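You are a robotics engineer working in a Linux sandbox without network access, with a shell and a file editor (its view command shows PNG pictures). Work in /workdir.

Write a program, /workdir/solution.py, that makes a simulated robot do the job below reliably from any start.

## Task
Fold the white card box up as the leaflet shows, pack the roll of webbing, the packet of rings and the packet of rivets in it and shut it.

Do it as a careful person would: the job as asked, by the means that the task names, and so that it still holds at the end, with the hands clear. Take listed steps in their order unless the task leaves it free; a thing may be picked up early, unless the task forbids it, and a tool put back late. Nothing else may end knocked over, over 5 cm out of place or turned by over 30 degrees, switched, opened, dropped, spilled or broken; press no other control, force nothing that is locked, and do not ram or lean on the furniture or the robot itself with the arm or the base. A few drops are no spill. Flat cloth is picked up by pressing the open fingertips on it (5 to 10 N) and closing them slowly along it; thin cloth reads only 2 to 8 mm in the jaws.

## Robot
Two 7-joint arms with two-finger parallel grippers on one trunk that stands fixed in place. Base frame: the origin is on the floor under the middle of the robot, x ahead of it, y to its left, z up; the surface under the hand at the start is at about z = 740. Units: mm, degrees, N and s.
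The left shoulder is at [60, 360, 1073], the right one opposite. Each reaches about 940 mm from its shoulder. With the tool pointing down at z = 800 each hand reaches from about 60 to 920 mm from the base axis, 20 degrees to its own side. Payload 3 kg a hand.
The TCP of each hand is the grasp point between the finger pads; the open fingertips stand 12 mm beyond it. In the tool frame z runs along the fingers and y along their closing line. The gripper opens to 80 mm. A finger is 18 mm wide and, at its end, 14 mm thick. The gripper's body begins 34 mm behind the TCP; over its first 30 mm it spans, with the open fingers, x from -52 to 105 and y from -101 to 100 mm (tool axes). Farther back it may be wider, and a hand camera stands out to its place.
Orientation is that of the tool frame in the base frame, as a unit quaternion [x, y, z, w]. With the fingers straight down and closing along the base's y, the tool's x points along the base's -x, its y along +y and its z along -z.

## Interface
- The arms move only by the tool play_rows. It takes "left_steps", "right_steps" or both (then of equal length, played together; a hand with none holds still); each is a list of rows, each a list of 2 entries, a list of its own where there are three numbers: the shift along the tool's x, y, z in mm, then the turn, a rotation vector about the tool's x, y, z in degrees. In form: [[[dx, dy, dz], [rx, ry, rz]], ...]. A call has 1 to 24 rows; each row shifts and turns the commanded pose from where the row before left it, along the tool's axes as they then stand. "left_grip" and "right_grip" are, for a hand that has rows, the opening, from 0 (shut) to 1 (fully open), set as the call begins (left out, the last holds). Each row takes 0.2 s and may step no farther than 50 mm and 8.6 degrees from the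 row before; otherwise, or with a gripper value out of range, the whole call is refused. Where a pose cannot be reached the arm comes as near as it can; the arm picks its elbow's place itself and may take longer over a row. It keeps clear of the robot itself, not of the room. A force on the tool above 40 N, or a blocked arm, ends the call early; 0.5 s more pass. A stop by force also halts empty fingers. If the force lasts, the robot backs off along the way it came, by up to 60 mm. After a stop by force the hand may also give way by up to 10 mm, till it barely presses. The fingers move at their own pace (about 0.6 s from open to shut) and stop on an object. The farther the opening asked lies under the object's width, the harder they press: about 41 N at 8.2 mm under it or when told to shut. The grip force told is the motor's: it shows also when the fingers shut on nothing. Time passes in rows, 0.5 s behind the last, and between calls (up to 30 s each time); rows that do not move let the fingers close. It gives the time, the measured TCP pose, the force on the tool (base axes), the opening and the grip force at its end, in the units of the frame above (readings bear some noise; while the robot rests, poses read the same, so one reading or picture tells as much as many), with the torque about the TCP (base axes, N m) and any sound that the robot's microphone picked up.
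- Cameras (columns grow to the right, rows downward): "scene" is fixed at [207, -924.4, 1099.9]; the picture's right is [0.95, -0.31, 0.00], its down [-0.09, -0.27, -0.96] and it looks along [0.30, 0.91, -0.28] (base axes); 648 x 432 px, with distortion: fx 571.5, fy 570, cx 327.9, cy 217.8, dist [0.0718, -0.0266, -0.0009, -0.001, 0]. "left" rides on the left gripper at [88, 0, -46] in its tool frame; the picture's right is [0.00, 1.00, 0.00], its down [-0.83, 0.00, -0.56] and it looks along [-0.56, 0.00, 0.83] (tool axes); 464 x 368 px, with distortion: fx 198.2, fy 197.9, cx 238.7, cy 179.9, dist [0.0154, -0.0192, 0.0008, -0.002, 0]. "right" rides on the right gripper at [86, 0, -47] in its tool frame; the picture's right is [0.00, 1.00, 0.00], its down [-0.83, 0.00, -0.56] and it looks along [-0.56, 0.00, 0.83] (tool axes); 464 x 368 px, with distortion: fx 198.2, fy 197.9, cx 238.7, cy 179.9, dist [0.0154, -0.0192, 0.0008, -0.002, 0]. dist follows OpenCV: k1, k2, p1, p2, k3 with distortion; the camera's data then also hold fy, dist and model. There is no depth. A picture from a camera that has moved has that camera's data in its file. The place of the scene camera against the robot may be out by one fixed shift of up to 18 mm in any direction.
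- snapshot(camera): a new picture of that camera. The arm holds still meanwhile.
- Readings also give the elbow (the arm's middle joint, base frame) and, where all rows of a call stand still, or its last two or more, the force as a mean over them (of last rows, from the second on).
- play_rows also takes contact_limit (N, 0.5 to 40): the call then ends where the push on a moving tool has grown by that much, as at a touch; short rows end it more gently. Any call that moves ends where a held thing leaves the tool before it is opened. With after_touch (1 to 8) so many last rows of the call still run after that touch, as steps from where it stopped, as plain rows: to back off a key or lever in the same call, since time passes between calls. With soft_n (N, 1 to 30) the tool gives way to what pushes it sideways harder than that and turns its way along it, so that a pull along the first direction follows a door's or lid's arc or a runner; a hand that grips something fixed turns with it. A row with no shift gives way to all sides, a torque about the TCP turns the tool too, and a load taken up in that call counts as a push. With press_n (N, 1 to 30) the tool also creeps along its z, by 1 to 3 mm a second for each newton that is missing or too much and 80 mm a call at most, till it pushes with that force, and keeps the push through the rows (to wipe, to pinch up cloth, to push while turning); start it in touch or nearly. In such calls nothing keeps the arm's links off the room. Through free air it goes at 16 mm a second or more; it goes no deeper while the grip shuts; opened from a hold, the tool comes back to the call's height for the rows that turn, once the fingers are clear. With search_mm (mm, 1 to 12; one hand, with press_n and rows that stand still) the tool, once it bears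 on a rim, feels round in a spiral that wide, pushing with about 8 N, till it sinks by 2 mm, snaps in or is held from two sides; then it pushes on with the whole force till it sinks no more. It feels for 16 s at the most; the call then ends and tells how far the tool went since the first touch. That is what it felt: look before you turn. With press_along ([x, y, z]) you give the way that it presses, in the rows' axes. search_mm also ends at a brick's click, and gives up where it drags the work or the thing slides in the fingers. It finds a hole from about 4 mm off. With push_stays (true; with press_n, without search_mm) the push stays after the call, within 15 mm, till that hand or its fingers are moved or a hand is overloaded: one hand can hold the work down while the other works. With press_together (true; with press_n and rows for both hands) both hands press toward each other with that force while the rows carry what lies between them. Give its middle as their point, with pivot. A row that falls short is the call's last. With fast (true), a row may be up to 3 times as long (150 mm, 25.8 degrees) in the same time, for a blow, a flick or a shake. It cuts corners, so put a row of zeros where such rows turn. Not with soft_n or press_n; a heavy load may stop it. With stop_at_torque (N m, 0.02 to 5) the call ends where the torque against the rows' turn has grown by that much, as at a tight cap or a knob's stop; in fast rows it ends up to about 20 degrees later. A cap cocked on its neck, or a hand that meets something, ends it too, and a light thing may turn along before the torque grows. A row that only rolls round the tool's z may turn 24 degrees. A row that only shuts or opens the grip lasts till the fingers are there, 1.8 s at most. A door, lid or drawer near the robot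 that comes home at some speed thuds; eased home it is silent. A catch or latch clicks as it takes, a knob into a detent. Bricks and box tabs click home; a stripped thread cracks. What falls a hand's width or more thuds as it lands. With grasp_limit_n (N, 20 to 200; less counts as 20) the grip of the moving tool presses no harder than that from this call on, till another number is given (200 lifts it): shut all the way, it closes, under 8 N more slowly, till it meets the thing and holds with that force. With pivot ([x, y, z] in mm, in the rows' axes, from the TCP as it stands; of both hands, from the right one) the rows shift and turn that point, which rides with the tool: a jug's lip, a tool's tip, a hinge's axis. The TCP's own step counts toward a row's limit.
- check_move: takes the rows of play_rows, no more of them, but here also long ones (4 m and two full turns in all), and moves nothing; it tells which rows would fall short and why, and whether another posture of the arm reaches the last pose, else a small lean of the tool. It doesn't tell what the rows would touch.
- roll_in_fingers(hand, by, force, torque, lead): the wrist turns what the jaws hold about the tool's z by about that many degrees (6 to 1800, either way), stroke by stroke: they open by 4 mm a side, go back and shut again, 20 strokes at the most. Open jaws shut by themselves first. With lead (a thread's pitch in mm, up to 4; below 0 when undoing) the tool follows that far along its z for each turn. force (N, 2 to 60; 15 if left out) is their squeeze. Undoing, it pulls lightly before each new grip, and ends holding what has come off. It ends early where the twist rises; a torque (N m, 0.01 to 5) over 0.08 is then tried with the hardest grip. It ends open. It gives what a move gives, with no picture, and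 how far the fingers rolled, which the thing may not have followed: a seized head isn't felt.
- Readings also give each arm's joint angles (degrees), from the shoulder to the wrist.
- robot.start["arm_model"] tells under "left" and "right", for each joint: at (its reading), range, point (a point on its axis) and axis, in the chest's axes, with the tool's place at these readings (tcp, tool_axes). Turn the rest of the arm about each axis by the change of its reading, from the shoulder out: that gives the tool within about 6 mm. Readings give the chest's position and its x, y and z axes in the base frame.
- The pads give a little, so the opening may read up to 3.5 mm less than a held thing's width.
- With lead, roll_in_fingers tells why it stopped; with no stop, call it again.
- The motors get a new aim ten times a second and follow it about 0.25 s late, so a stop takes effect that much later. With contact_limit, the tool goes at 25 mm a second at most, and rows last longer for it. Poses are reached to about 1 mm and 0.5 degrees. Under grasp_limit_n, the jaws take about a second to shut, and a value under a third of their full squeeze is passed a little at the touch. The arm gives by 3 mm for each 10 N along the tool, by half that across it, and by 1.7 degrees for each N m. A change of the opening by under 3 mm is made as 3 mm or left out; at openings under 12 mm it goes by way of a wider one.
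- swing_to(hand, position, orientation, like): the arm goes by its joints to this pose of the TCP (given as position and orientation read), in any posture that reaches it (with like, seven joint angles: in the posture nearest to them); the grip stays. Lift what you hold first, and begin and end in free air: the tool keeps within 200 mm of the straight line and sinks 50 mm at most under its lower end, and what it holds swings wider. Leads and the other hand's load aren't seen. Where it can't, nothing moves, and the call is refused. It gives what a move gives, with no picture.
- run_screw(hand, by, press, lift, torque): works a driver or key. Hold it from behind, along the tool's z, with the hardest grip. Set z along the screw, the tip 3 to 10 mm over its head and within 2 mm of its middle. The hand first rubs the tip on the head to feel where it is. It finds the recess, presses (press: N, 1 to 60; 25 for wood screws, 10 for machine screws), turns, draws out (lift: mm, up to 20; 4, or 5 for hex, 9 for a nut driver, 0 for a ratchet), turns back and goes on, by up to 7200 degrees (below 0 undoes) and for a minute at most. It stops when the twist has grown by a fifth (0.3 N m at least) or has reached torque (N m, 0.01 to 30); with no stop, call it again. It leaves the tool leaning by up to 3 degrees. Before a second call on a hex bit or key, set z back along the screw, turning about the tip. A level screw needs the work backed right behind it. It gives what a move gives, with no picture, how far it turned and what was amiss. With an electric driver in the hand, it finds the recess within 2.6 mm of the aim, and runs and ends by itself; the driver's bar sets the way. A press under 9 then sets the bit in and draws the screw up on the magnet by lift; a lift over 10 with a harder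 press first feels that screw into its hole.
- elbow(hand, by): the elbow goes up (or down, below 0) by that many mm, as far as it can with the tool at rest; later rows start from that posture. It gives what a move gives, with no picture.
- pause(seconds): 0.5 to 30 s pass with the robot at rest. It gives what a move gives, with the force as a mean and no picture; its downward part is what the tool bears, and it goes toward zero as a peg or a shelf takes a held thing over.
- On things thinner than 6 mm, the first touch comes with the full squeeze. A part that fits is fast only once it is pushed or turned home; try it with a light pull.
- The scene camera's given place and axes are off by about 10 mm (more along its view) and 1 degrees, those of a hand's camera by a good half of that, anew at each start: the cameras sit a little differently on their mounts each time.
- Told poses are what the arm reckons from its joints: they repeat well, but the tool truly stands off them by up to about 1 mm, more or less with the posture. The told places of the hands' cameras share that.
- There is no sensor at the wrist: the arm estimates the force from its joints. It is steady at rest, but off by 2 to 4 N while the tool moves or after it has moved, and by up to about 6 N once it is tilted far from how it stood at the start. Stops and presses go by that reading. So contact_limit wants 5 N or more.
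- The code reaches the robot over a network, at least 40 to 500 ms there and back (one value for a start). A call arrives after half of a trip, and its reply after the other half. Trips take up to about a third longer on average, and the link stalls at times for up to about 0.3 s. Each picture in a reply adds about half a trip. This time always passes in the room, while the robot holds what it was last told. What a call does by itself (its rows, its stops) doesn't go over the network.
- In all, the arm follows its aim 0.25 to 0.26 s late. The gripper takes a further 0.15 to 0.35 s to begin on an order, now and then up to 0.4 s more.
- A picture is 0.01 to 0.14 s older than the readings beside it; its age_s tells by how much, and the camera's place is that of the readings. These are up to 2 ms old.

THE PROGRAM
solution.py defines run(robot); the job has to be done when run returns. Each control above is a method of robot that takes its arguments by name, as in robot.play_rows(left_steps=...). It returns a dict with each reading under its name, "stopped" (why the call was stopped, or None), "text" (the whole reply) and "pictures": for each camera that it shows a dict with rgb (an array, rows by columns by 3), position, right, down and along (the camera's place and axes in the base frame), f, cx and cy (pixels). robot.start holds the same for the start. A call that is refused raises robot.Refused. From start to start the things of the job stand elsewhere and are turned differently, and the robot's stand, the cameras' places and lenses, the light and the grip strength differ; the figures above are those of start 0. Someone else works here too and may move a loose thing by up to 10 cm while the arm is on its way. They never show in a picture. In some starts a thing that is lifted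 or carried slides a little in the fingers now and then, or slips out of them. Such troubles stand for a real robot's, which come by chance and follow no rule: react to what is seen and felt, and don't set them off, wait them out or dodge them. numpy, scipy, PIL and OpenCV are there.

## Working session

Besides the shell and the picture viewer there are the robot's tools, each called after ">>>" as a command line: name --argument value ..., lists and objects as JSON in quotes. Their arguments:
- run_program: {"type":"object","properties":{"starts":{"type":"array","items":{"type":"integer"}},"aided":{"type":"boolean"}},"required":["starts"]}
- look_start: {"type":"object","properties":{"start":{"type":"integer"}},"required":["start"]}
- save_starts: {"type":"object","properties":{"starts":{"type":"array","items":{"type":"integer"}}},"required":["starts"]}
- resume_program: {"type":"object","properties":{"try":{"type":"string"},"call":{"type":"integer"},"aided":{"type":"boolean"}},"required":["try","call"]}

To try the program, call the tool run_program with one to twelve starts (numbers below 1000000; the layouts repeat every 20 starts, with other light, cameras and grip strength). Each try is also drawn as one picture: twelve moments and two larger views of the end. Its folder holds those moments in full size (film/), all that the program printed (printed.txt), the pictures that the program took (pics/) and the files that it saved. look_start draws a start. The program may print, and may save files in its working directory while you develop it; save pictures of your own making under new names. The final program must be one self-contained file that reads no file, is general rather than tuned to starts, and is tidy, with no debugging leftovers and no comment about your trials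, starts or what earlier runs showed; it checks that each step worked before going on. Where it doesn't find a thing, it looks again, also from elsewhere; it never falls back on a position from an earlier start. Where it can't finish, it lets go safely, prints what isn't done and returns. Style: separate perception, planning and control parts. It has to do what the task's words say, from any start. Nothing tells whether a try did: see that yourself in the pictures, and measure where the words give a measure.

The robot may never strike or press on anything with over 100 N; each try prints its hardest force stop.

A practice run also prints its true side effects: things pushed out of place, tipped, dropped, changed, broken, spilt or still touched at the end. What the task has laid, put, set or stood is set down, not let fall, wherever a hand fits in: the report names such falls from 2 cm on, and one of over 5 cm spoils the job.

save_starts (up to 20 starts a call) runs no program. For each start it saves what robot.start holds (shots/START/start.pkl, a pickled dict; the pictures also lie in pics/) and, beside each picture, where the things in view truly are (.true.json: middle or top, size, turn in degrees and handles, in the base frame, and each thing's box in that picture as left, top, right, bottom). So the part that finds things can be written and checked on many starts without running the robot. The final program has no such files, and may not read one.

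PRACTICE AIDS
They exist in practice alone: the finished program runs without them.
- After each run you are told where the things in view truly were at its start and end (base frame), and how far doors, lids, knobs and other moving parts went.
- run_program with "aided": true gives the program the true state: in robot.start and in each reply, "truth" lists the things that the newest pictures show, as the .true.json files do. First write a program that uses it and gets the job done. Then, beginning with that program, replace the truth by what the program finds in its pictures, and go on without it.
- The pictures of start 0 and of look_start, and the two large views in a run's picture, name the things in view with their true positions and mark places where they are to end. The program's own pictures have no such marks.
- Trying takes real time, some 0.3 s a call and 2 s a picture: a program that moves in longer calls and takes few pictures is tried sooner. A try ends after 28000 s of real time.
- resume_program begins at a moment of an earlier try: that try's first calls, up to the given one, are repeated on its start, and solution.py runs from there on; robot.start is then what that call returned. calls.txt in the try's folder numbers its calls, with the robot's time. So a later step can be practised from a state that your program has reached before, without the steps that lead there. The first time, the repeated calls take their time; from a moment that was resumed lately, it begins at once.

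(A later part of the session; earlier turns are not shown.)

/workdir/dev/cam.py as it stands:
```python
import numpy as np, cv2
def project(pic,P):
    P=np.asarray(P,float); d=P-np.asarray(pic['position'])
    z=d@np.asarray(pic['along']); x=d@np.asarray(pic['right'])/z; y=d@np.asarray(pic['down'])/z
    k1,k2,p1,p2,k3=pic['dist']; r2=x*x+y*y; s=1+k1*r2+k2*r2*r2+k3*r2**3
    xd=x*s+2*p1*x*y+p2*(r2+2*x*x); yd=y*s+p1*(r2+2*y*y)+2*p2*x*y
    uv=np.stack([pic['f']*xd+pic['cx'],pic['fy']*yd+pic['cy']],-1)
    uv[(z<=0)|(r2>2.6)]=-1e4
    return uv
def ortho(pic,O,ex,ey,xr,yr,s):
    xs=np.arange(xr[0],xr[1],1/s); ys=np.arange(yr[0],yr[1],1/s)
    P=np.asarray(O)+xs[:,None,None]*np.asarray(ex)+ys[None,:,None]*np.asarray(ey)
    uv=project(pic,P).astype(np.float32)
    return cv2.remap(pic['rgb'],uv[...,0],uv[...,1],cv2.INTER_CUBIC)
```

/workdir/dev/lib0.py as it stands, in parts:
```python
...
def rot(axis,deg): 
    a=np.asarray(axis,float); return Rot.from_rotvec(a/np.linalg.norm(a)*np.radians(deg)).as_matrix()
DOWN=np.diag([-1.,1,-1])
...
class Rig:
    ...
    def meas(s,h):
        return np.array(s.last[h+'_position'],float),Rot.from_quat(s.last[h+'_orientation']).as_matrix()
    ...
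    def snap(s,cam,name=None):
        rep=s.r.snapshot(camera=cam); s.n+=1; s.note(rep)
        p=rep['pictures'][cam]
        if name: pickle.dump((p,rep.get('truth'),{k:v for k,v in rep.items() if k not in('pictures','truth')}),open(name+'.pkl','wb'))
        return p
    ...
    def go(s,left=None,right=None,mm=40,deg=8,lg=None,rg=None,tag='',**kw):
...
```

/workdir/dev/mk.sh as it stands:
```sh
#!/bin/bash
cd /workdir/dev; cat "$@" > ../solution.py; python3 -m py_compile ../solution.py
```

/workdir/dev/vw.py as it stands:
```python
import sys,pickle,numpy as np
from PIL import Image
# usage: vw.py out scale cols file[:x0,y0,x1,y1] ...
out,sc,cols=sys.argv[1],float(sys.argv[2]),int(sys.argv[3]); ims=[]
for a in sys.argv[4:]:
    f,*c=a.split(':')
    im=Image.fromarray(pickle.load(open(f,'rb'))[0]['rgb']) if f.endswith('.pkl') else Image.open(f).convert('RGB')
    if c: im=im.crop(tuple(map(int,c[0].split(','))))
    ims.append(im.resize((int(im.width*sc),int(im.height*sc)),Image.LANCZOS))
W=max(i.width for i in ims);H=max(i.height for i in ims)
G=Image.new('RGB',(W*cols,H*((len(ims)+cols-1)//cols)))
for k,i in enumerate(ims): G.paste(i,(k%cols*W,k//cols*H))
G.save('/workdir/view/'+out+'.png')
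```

View /workdir/runs/014_start0/film.png

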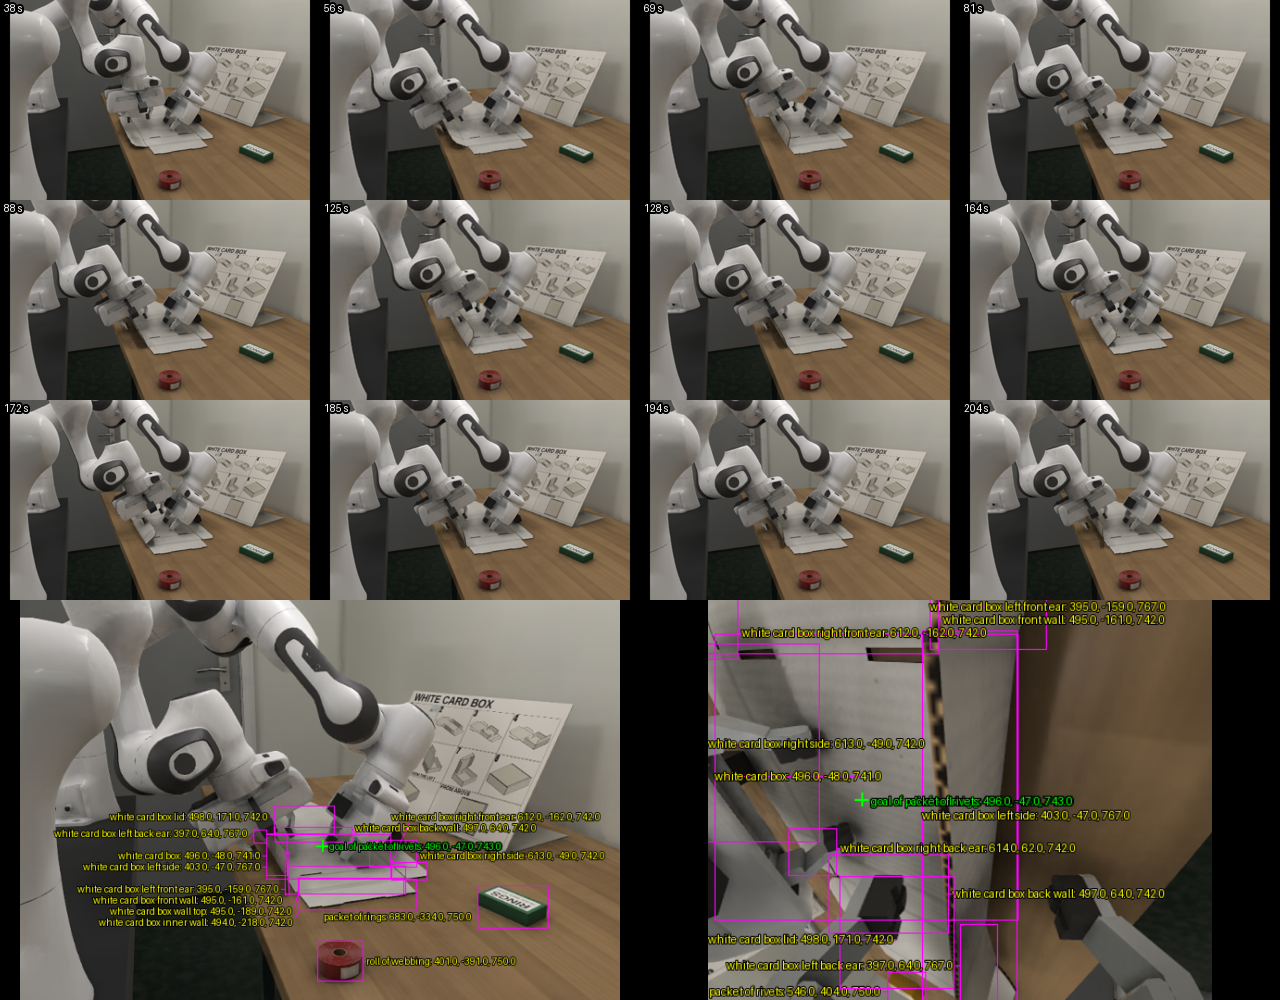

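```bash
cd /workdir
cat > /tmp/o.py <<'E'
import sys,pickle,json; sys.path.insert(0,'/workdir/dev')
from cam import *
out=[]
for i in range(20):
    s=pickle.load(open(f'/workdir/shots/{i}/start.pkl','rb'))
    im=None
    for c in('scene','left','right'):
        p=s['pictures'][c]
        if c!='scene': p=dict(p); p['rgb']=p['rgb'].copy(); p['rgb'][235:]=0
        o=ortho(p,[0,0,740],[1,0,0],[0,1,0],(150,950),(-620,560),.33)
        im=o.copy() if im is None else np.where((o.min(2)>12)[...,None],o,im)
    im=np.ascontiguousarray(im)
    for x in range(200,950,100): cv2.line(im,(0,int((x-150)*.33)),(14,int((x-150)*.33)),(255,255,0)); cv2.putText(im,str(x),(14,int((x-150)*.33)+4),0,.3,(255,255,0))
    cv2.line(im,(int(620*.33),0),(int(620*.33),10),(255,255,0))
    cv2.putText(im,str(i),(350,20),0,.6,(0,255,0),2); out.append(im)
cv2.imwrite('/workdir/view/a.png',np.vstack([np.hstack(out[r*5:r*5+5]) for r in range(4)])[...,::-1])
E
python3 /tmp/o.py
```

```text
(no output)
```

View /workdir/view/a.png

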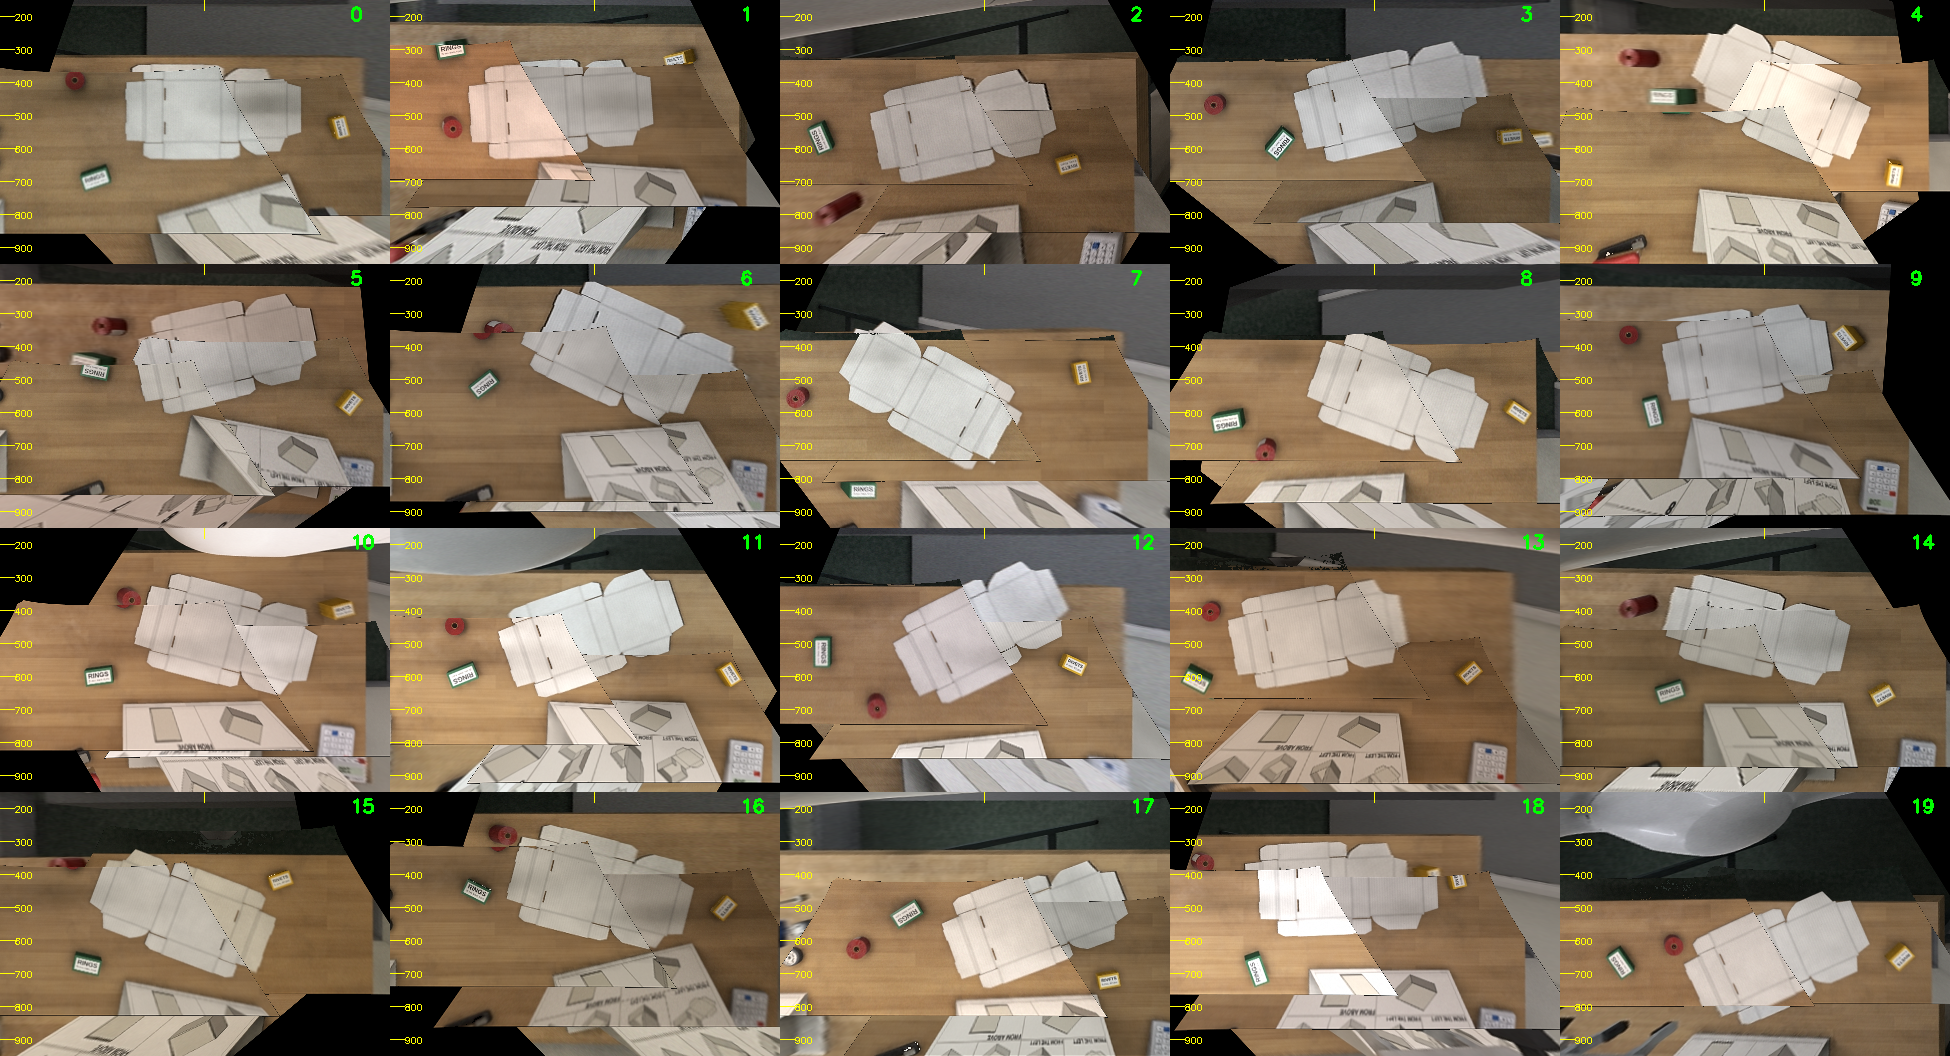

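```bash
cd /workdir/dev; cat > e2.py <<'E'
def run(robot):
    g=Rig(robot); show=g.show; g.show=lambda *a:None
    P=np.array([420,-480,740.])
    def touch(R,pt,tag,P=P):
        a=P-R@pt
        g.go(right=[(a+[0,0,12],R),(a+[0,0,3],R)],rg=80)
        r=g.go(right=[(a+[0,0,-5],R)],mm=.4,contact_limit=5)
        g.go(right=[(g.meas('right')[0]+[0,0,-1.5],R)],mm=.3)
        p,Rm=g.meas('right')
        print(tag,'pt z %.2f'%((p+Rm@pt)[2]-740),'up in tool',np.round(Rm[2],4),'tcp z',p[2],'F',g.last['right_wrist_force'],(r['stopped'] or '')[30:70])
        g.go(right=[(a+[0,0,12],R)])
    P=np.array([480,-400,740.])
    for l in(0,1.5,3,6,12,20,30): touch(rot(X,l)@DOWN,np.array([0,-40,12]),f'fat {l}',P)
    for l in(4,10,20,30): touch(rot(Y,l)@DOWN,np.array([-9,0,12]),f'thin {l}',P)
    touch(DOWN,np.array([0,0,12]),'card',np.array([480,-100,743.]))
    g.go(right=[([480,-350,900],rot(Z,90)@DOWN)],left=[([480,100,1000],DOWN),([480,-60,900],rot(X,-55)@rot(Z,-90)@DOWN)])
    g.snap('left','v1')
    g.go(right=[([480,-350,900],DOWN)],rg=0)
    g.snap('left','v2')
    g.go(right=[([480,-350,900],rot(Z,-60)@DOWN)],rg=0)
    g.snap('scene','v3')
    g.go(right=[([400,-560,960],rot(Z,-20)@DOWN)],rg=0)
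    g.snap('scene','v4')
E
./mk.sh lib0.py e2.py
```

```text
(no output)
```

>>> run_program --starts '[0]'

```text
start 0: the program ran to its end; ended at 99 s after 56 calls; force stops 0; side effects: none; picture: runs/015_start0/film.png
truly, at the start (base frame, mm): white card box middle [493.0, -49.0, 741.0], turned 0.0 degrees; roll of webbing middle [401.0, -391.0, 750.0], turned 9.0 degrees; white card box inside top [493.0, -48.0, 743.0], turned 0.0 degrees; packet of rings middle [683.0, -334.0, 750.0], turned 109.0 degrees; packet of rivets middle [546.0, 404.0, 750.0], turned -165.0 degrees; white card box lid middle [493.0, 170.0, 741.0], turned to 0.0 degrees (shut 90.0, open 0.0); white card box back wall middle [493.0, 63.0, 741.0], turned to -0.0 degrees (shut 90.0, open 0.0); white card box right lid wing middle [600.0, 173.0, 741.0], turned to 0.0 degrees (shut 90.0, open 0.0); white card box right back ear middle [610.0, 62.0, 741.0], turned to 0.0 degrees (shut 90.0, open 0.0); white card box left lid wing middle [386.0, 173.0, 741.0], turned to 0.0 degrees (shut 90.0, open 0.0); white card box lid flap middle [494.0, 272.0, 741.0], turned to 0.0 degrees (shut 90.0, open 0.0); white card box left back ear middle [376.0, 63.0, 741.0], turned to 0.0 degrees (shut 90.0, open 0.0); white card box inner wall middle [492.0, -219.0, 741.0], turned to -0.0 degrees (shut 90.0, open 0.0); white card box right side middle [610.0, -50.0, 741.0], turned to 0.0 degrees (shut 90.0, open 0.0); white card box wall top middle [492.0, -191.0, 741.0], turned to -0.0 degrees (shut 90.0, open 0.0); white card box front wall middle [493.0, -162.0, 741.0], turned to -0.0 degrees (shut 90.0, open 0.0)
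truly, at the end (base frame, mm): white card box middle [493.0, -49.0, 741.0], turned 0.0 degrees; roll of webbing middle [401.0, -391.0, 750.0], turned 9.0 degrees; white card box inside top [493.0, -48.0, 743.0], turned 0.0 degrees; packet of rings middle [683.0, -334.0, 750.0], turned 109.0 degrees; packet of rivets middle [546.0, 404.0, 750.0], turned -165.0 degrees; white card box front wall middle [493.0, -162.0, 741.0], turned to -0.0 degrees (shut 90.0, open 0.0); white card box left side middle [376.0, -49.0, 742.0], turned to 0.0 degrees (shut 90.0, open 0.0); white card box back wall middle [493.0, 63.0, 741.0], turned to -0.0 degrees (shut 90.0, open 0.0); white card box right side middle [610.0, -50.0, 742.0], turned to 0.0 degrees (shut 90.0, open 0.0); white card box wall top middle [492.0, -191.0, 741.0], turned to 0.0 degrees (shut 90.0, open 0.0); white card box left front ear middle [375.0, -162.0, 742.0], turned to 0.0 degrees (shut 90.0, open 0.0); white card box inner wall middle [492.0, -219.0, 742.0], turned to -0.0 degrees (shut 90.0, open 0.0); white card box left back ear middle [376.0, 63.0, 742.0], turned to -0.0 degrees (shut 90.0, open 0.0); white card box right front ear middle [610.0, -162.0, 742.0], turned to 0.0 degrees (shut 90.0, open 0.0); axle pin middle [460.0, -670.0, 766.0], turned -90.0 degrees; white card box right back ear middle [610.0, 62.0, 741.0], turned to -0.0 degrees (shut 90.0, open 0.0)
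truly, parts that move: white card box lid turns from 90 (shut) to 0 (open) degrees: 0 at the start, 0 to 0 on the way, 0 at the end; white card box back wall turns from 90 (shut) to 0 (open) degrees: -0 at the start, -0 to -0 on the way, -0 at the end; white card box right lid wing turns from 90 (shut) to 0 (open) degrees: 0 at the start, 0 to 0 on the way, 0 at the end; white card box right back ear turns from 90 (shut) to 0 (open) degrees: 0 at the start, 0 to 0 on the way, -0 at the end; white card box left lid wing turns from 90 (shut) to 0 (open) degrees: 0 at the start, 0 to 0 on the way, 0 at the end; white card box lid flap turns from 90 (shut) to 0 (open) degrees: 0 at the start, 0 to 0 on the way, 0 at the end; white card box left back ear turns from 90 (shut) to 0 (open) degrees: 0 at the start, 0 to 0 on the way, -0 at the end; white card box inner wall turns from 90 (shut) to 0 (open) degrees: -0 at the start, -0 to -0 on the way, -0 at the end
fat 0 pt z 0.50 up in tool [-0.  0. -1.] tcp z 752.5 F [-3.7, 1.3, 2.1] : the force on the tool changed by as mu
fat 1.5 pt z 0.84 up in tool [ 0.  0. -1.] tcp z 753.8 F [-2.4, -0.4, 3.5]  the force on the tool changed by as muc
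fat 3 pt z 1.09 up in tool [ 0.  0. -1.] tcp z 755.0 F [-1.6, 0.7, 3.1]  the force on the tool changed by as muc
fat 6 pt z 1.79 up in tool [-0.   0.1 -1. ] tcp z 757.8 F [-2.7, -0.6, 3.1]  the force on the tool changed by as muc
fat 12 pt z 3.29 up in tool [-0.   0.2 -1. ] tcp z 763.3 F [-2.6, 0.8, 3.2]  the force on the tool changed by as muc
fat 20 pt z 5.22 up in tool [-0.   0.3 -0.9] tcp z 770.2 F [-2.5, 2.0, 6.5]  the force on the tool changed by as muc
fat 30 pt z 7.54 up in tool [-0.   0.5 -0.9] tcp z 778.0 F [-3.2, -2.1, 11.8]  the force on the tool changed by as muc
thin 4 pt z 0.63 up in tool [ 0.1 -0.  -1. ] tcp z 753.2 F [-1.3, 0.1, 3.4]  the force on the tool changed by as muc
thin 10 pt z 0.55 up in tool [ 0.2  0.  -1. ] tcp z 753.9 F [-2.5, -0.5, 2.9]  the force on the tool changed by as muc
thin 20 pt z 0.44 up in tool [ 0.3 -0.  -0.9] tcp z 754.8 F [-3.6, -0.9, 5.6] : the force on the tool changed by as mu
thin 30 pt z 0.50 up in tool [ 0.5  0.  -0.9] tcp z 755.4 F [-4.8, -0.1, 6.9] : the force on the tool changed by as mu
card pt z 3.30 up in tool [-0.  0. -1.] tcp z 755.3 F [-2.6, 1.2, 1.5]  the force on the tool changed by as muc
```

```bash
cd /workdir; ls; cat dev/lib0.py; cat dev/cam.py; cat dev/vw.py; cat dev/mk.sh; ls dev runs
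```

```text
__pycache__
dev
pics
runs
shots
solution.py
start0
view
import numpy as np, pickle, json, os
from scipy.spatial.transform import Rotation as Rot, Slerp
np.set_printoptions(precision=1, suppress=True, linewidth=200)
X,Y,Z=np.eye(3)
def rot(axis,deg): 
    a=np.asarray(axis,float); return Rot.from_rotvec(a/np.linalg.norm(a)*np.radians(deg)).as_matrix()
DOWN=np.diag([-1.,1,-1])
def unit(v):
    v=np.asarray(v,float); return v/np.linalg.norm(v)
def frame(z,y):
    z=unit(z); y=np.asarray(y,float); y=unit(y-z*(y@z)); return np.column_stack([np.cross(y,z),y,z])
class Rig:
    def __init__(s,robot):
        s.r=robot; s.last=robot.start; s.truth={}; s.n=0
        s.cmd={h:s.meas(h) for h in('left','right')}
        s.note(robot.start)
    def meas(s,h):
        return np.array(s.last[h+'_position'],float),Rot.from_quat(s.last[h+'_orientation']).as_matrix()
    def note(s,rep):
        if 'left_position' in rep: s.last=rep
        t=rep.get('truth')
        if t:
            if isinstance(t,dict): t=t.get('things',t)
            s.fresh=set()
            for x in t: s.truth[x['name']]=x; s.fresh.add(x['name'])
    def show(s,tag,hs=('left','right')):
        L=s.last
        print(f"[{s.n}] {tag} t={L['time']}",*[f"{h[0]}: p{np.array(L[h+'_position'])} d{np.array(L[h+'_position'])-s.cmd[h][0]} F{np.array(L[h+'_wrist_force'])} g{L[h+'_finger_gap']}" for h in hs], 'STOP '+str(L['stopped'])[11:90] if L['stopped'] else '', [l for l in L['text'].split('\n') if 'sound' in l.lower() or 'heard' in l.lower()] or '')
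    def angles(s):
        print('   ',{n[15:]:t['now'] for n,t in s.truth.items() if n.startswith('white card box') and 'now' in t and n in s.fresh and abs(t['now'])>.4}, [(t['centre'],t['yaw'],t['tilt']) for n,t in s.truth.items() if n=='white card box' and n in s.fresh])
    def snap(s,cam,name=None):
        rep=s.r.snapshot(camera=cam); s.n+=1; s.note(rep)
        p=rep['pictures'][cam]
        if name: pickle.dump((p,rep.get('truth'),{k:v for k,v in rep.items() if k not in('pictures','truth')}),open(name+'.pkl','wb'))
        return p
    def dense(s,start,way,mm,deg):
        out=[]; p0,R0=start
        for p,R in way:
            p=p0 if p is None else np.asarray(p,float); R=R0 if R is None else R
            rv=Rot.from_matrix(R0.T@R).as_rotvec()
            n=max(1,int(np.ceil(max(np.linalg.norm(p-p0)/mm,np.degrees(np.linalg.norm(rv))/deg)-1e-6)))
            out+=[(p0+(p-p0)*k/n,R0@Rot.from_rotvec(rv*k/n).as_matrix()) for k in range(1,n+1)]
            p0,R0=p,R
        return out
    def go(s,left=None,right=None,mm=40,deg=8,lg=None,rg=None,tag='',**kw):
        ways={h:s.dense(s.cmd[h],w,mm,deg) for h,w in(('left',left),('right',right)) if w is not None}
        n=max(len(w) for w in ways.values())
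        for w in ways.values(): w+=[w[-1]]*(n-len(w))
        for a in range(0,n,24):
            args=dict(kw)
            for h,w in ways.items():
                p0,R0=s.cmd[h]; rows=[]
                for p,R in w[a:a+24]:
                    rows.append([(R0.T@(p-p0)).tolist(),np.degrees(Rot.from_matrix(R0.T@R).as_rotvec()).tolist()]); p0,R0=p,R
                args[h+'_steps']=rows; s.cmd[h]=(p0,R0)
                g=lg if h=='left' else rg
                if g is not None: args[h+'_grip']=g/80
            rep=s.r.play_rows(**args); s.n+=1; s.note(rep)
            s.show(tag,list(ways))
            if rep['stopped'] or 'press_n' in kw or 'soft_n' in kw:
                for h in ways: s.cmd[h]=s.meas(h)
                if rep['stopped']: return rep
        return rep
import numpy as np, cv2
def project(pic,P):
    P=np.asarray(P,float); d=P-np.asarray(pic['position'])
    z=d@np.asarray(pic['along']); x=d@np.asarray(pic['right'])/z; y=d@np.asarray(pic['down'])/z
    k1,k2,p1,p2,k3=pic['dist']; r2=x*x+y*y; s=1+k1*r2+k2*r2*r2+k3*r2**3
    xd=x*s+2*p1*x*y+p2*(r2+2*x*x); yd=y*s+p1*(r2+2*y*y)+2*p2*x*y
    uv=np.stack([pic['f']*xd+pic['cx'],pic['fy']*yd+pic['cy']],-1)
    uv[(z<=0)|(r2>2.6)]=-1e4
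    return uv
def ortho(pic,O,ex,ey,xr,yr,s):
    xs=np.arange(xr[0],xr[1],1/s); ys=np.arange(yr[0],yr[1],1/s)
    P=np.asarray(O)+xs[:,None,None]*np.asarray(ex)+ys[None,:,None]*np.asarray(ey)
    uv=project(pic,P).astype(np.float32)
    return cv2.remap(pic['rgb'],uv[...,0],uv[...,1],cv2.INTER_CUBIC)
import sys,pickle,numpy as np
from PIL import Image
# usage: vw.py out scale cols file[:x0,y0,x1,y1] ...
out,sc,cols=sys.argv[1],float(sys.argv[2]),int(sys.argv[3]); ims=[]
for a in sys.argv[4:]:
    f,*c=a.split(':')
    im=Image.fromarray(pickle.load(open(f,'rb'))[0]['rgb']) if f.endswith('.pkl') else Image.open(f).convert('RGB')
    if c: im=im.crop(tuple(map(int,c[0].split(','))))
    ims.append(im.resize((int(im.width*sc),int(im.height*sc)),Image.LANCZOS))
W=max(i.width for i in ims);H=max(i.height for i in ims)
G=Image.new('RGB',(W*cols,H*((len(ims)+cols-1)//cols)))
for k,i in enumerate(ims): G.paste(i,(k%cols*W,k//cols*H))
G.save('/workdir/view/'+out+'.png')
#!/bin/bash
cd /workdir/dev; cat "$@" > ../solution.py; python3 -m py_compile ../solution.py
dev:
cam.py
e1.py
e2.py
lib0.py
mk.sh
vw.py

runs:
002_start0
003_start0
004_start0
005_start0
006_start0
007_start0
008_start0
009_start0
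010_start0
011_start0
012_start0
013_start0
014_start0
015_start0
```

View /workdir/start0/pics/000_scene.png

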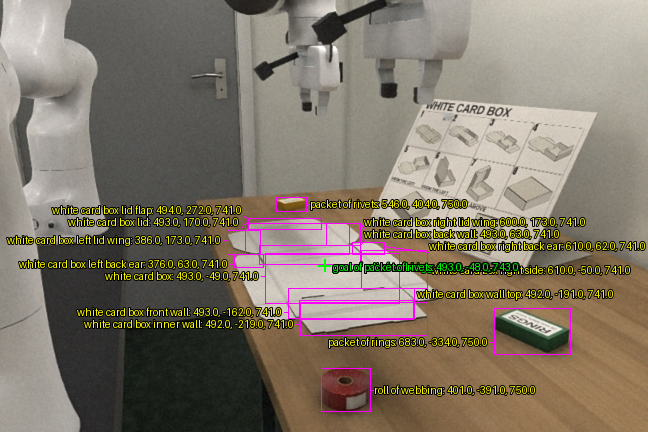

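```bash
cd /workdir; python3 dev/vw.py g 1.5 2 runs/015_start0/v1.pkl runs/015_start0/v2.pkl runs/015_start0/v3.pkl:100,0,564,368 runs/015_start0/v4.pkl:100,0,564,368; python3 dev/vw.py l 2.5 1 runs/002_start0/leaf.pkl; cat dev/e2.py; cat shots/0/pics/000_scene.true.json | head -c 3000
```

```text
def run(robot):
    g=Rig(robot); show=g.show; g.show=lambda *a:None
    P=np.array([420,-480,740.])
    def touch(R,pt,tag,P=P):
        a=P-R@pt
        g.go(right=[(a+[0,0,12],R),(a+[0,0,3],R)],rg=80)
        r=g.go(right=[(a+[0,0,-5],R)],mm=.4,contact_limit=5)
        g.go(right=[(g.meas('right')[0]+[0,0,-1.5],R)],mm=.3)
        p,Rm=g.meas('right')
        print(tag,'pt z %.2f'%((p+Rm@pt)[2]-740),'up in tool',np.round(Rm[2],4),'tcp z',p[2],'F',g.last['right_wrist_force'],(r['stopped'] or '')[30:70])
        g.go(right=[(a+[0,0,12],R)])
    P=np.array([480,-400,740.])
    for l in(0,1.5,3,6,12,20,30): touch(rot(X,l)@DOWN,np.array([0,-40,12]),f'fat {l}',P)
    for l in(4,10,20,30): touch(rot(Y,l)@DOWN,np.array([-9,0,12]),f'thin {l}',P)
    touch(DOWN,np.array([0,0,12]),'card',np.array([480,-100,743.]))
    g.go(right=[([480,-350,900],rot(Z,90)@DOWN)],left=[([480,100,1000],DOWN),([480,-60,900],rot(X,-55)@rot(Z,-90)@DOWN)])
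    g.snap('left','v1')
    g.go(right=[([480,-350,900],DOWN)],rg=0)
    g.snap('left','v2')
    g.go(right=[([480,-350,900],rot(Z,-60)@DOWN)],rg=0)
    g.snap('scene','v3')
    g.go(right=[([400,-560,960],rot(Z,-20)@DOWN)],rg=0)
    g.snap('scene','v4')
{"time_s": 0.0, "things": [{"name": "white card box", "centre": [493.0, -49.0, 741.0], "size": [183.0, 173.0, 3.0], "yaw": 0.0, "tilt": 0, "foot_top_z": [740.0, 743.0], "box": [265, 253, 399, 303]}, {"name": "roll of webbing", "centre": [401.0, -391.0, 750.0], "size": [52.0, 52.0, 20.0], "yaw": 9.0, "tilt": 0, "foot_top_z": [740.0, 760.0], "box": [321, 368, 370, 411]}, {"name": "white card box inside", "top": [493.0, -48.0, 743.0], "size": [156.0, 136.0], "yaw": 0.0}, {"name": "packet of rings", "centre": [683.0, -334.0, 750.0], "size": [80.0, 46.0, 20.0], "yaw": 109.0, "tilt": 0, "foot_top_z": [740.0, 760.0], "box": [494, 308, 570, 354]}, {"name": "packet of rivets", "centre": [546.0, 404.0, 750.0], "size": [62.0, 40.0, 20.0], "yaw": -165.0, "tilt": 0, "foot_top_z": [740.0, 760.0], "box": [276, 197, 306, 211]}, {"name": "white card box lid", "centre": [493.0, 170.0, 741.0], "moves": "turns", "axis": [1.0, 0.0, 0.0], "pivot": [493.0, 88.0, 741.0], "now": 0.0, "shut_open": [90.0, 0.0], "box": [245, 223, 349, 254]}, {"name": "white card box back wall", "centre": [493.0, 63.0, 741.0], "moves": "turns", "axis": [1.0, 0.0, 0.0], "pivot": [493.0, 37.0, 741.0], "now": -0.0, "shut_open": [90.0, 0.0], "box": [259, 245, 360, 264]}, {"name": "white card box right lid wing", "centre": [600.0, 173.0, 741.0], "handles": [[615.0, 185.0, 741.0]], "moves": "turns", "axis": [0.0, -1.0, 0.0], "pivot": [580.0, 170.0, 741.0], "now": 0.0, "shut_open": [90.0, 0.0], "box": [326, 223, 360, 245]}, {"name": "white card box right back ear", "centre":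 [610.0, 62.0, 741.0], "handles": [[606.0, 84.0, 741.0]], "moves": "turns", "axis": [1.0, 0.0, 0.0], "pivot": [611.0, 34.0, 741.0], "now": 0.0, "shut_open": [90.0, 0.0], "box": [352, 242, 384, 254]}, {"name": "white card box left lid wing", "centre": [386.0, 173.0, 741.0], "handles": [[371.0, 185.0, 741.0]], "moves": "turns", "axis": [0.0, 1.0, 0.0], "pivot": [406.0, 170.0, 741.0], "now": 0.0, "shut_open": [90.0, 0.0], "box": [227, 230, 260, 254]}, {"name": "white card box lid flap", "centre": [494.0, 272.0, 741.0], "handles": [[494.0, 286.0, 741.0]], "moves": "turns", "axis": [1.0, 0.0, 0.0], "pivot": [493.0, 251.0, 741.0], "now": 0.0, "shut_open": [90.0, 0.0], "box": [248, 218, 321, 229]}, {"name": "white card box left back ear", "centre": [376.0, 63.0, 741.0], "handles": [[386.0, 85.0, 741.0]], "moves": "turns", "axis": [1.0, 0.0, 0.0], "pivot": [375.0, 34.0, 741.0], "now": 0.0, "shut_open": [90.0, 0.0], "box": [234, 254, 263, 267]}, {"name": "white card box inner wall", "centre": [492.0, -219.0, 741.0], "handles": [[492.0, -236.0, 741.0]], "moves": "turns", "axis": [-1.0, 0.0, 0.0], "pivot": [492.0, -194.0, 741.0], "now": -0.0, "shut_open": [90.0, 0.0], "box": [300, 302, 427, 335]}, {"name": "white card box right side", "centre": [610.0, -50.0, 741.0], "moves": "turns", "axis": [0.0, -1.0, 0.0], "pivot": [584.0, -50.0, 741.0], "now": 0.0, "shut_open": [90.0, 0.0], "box": [361, 250, 427, 288]}, {"name": "white card box wall t
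```

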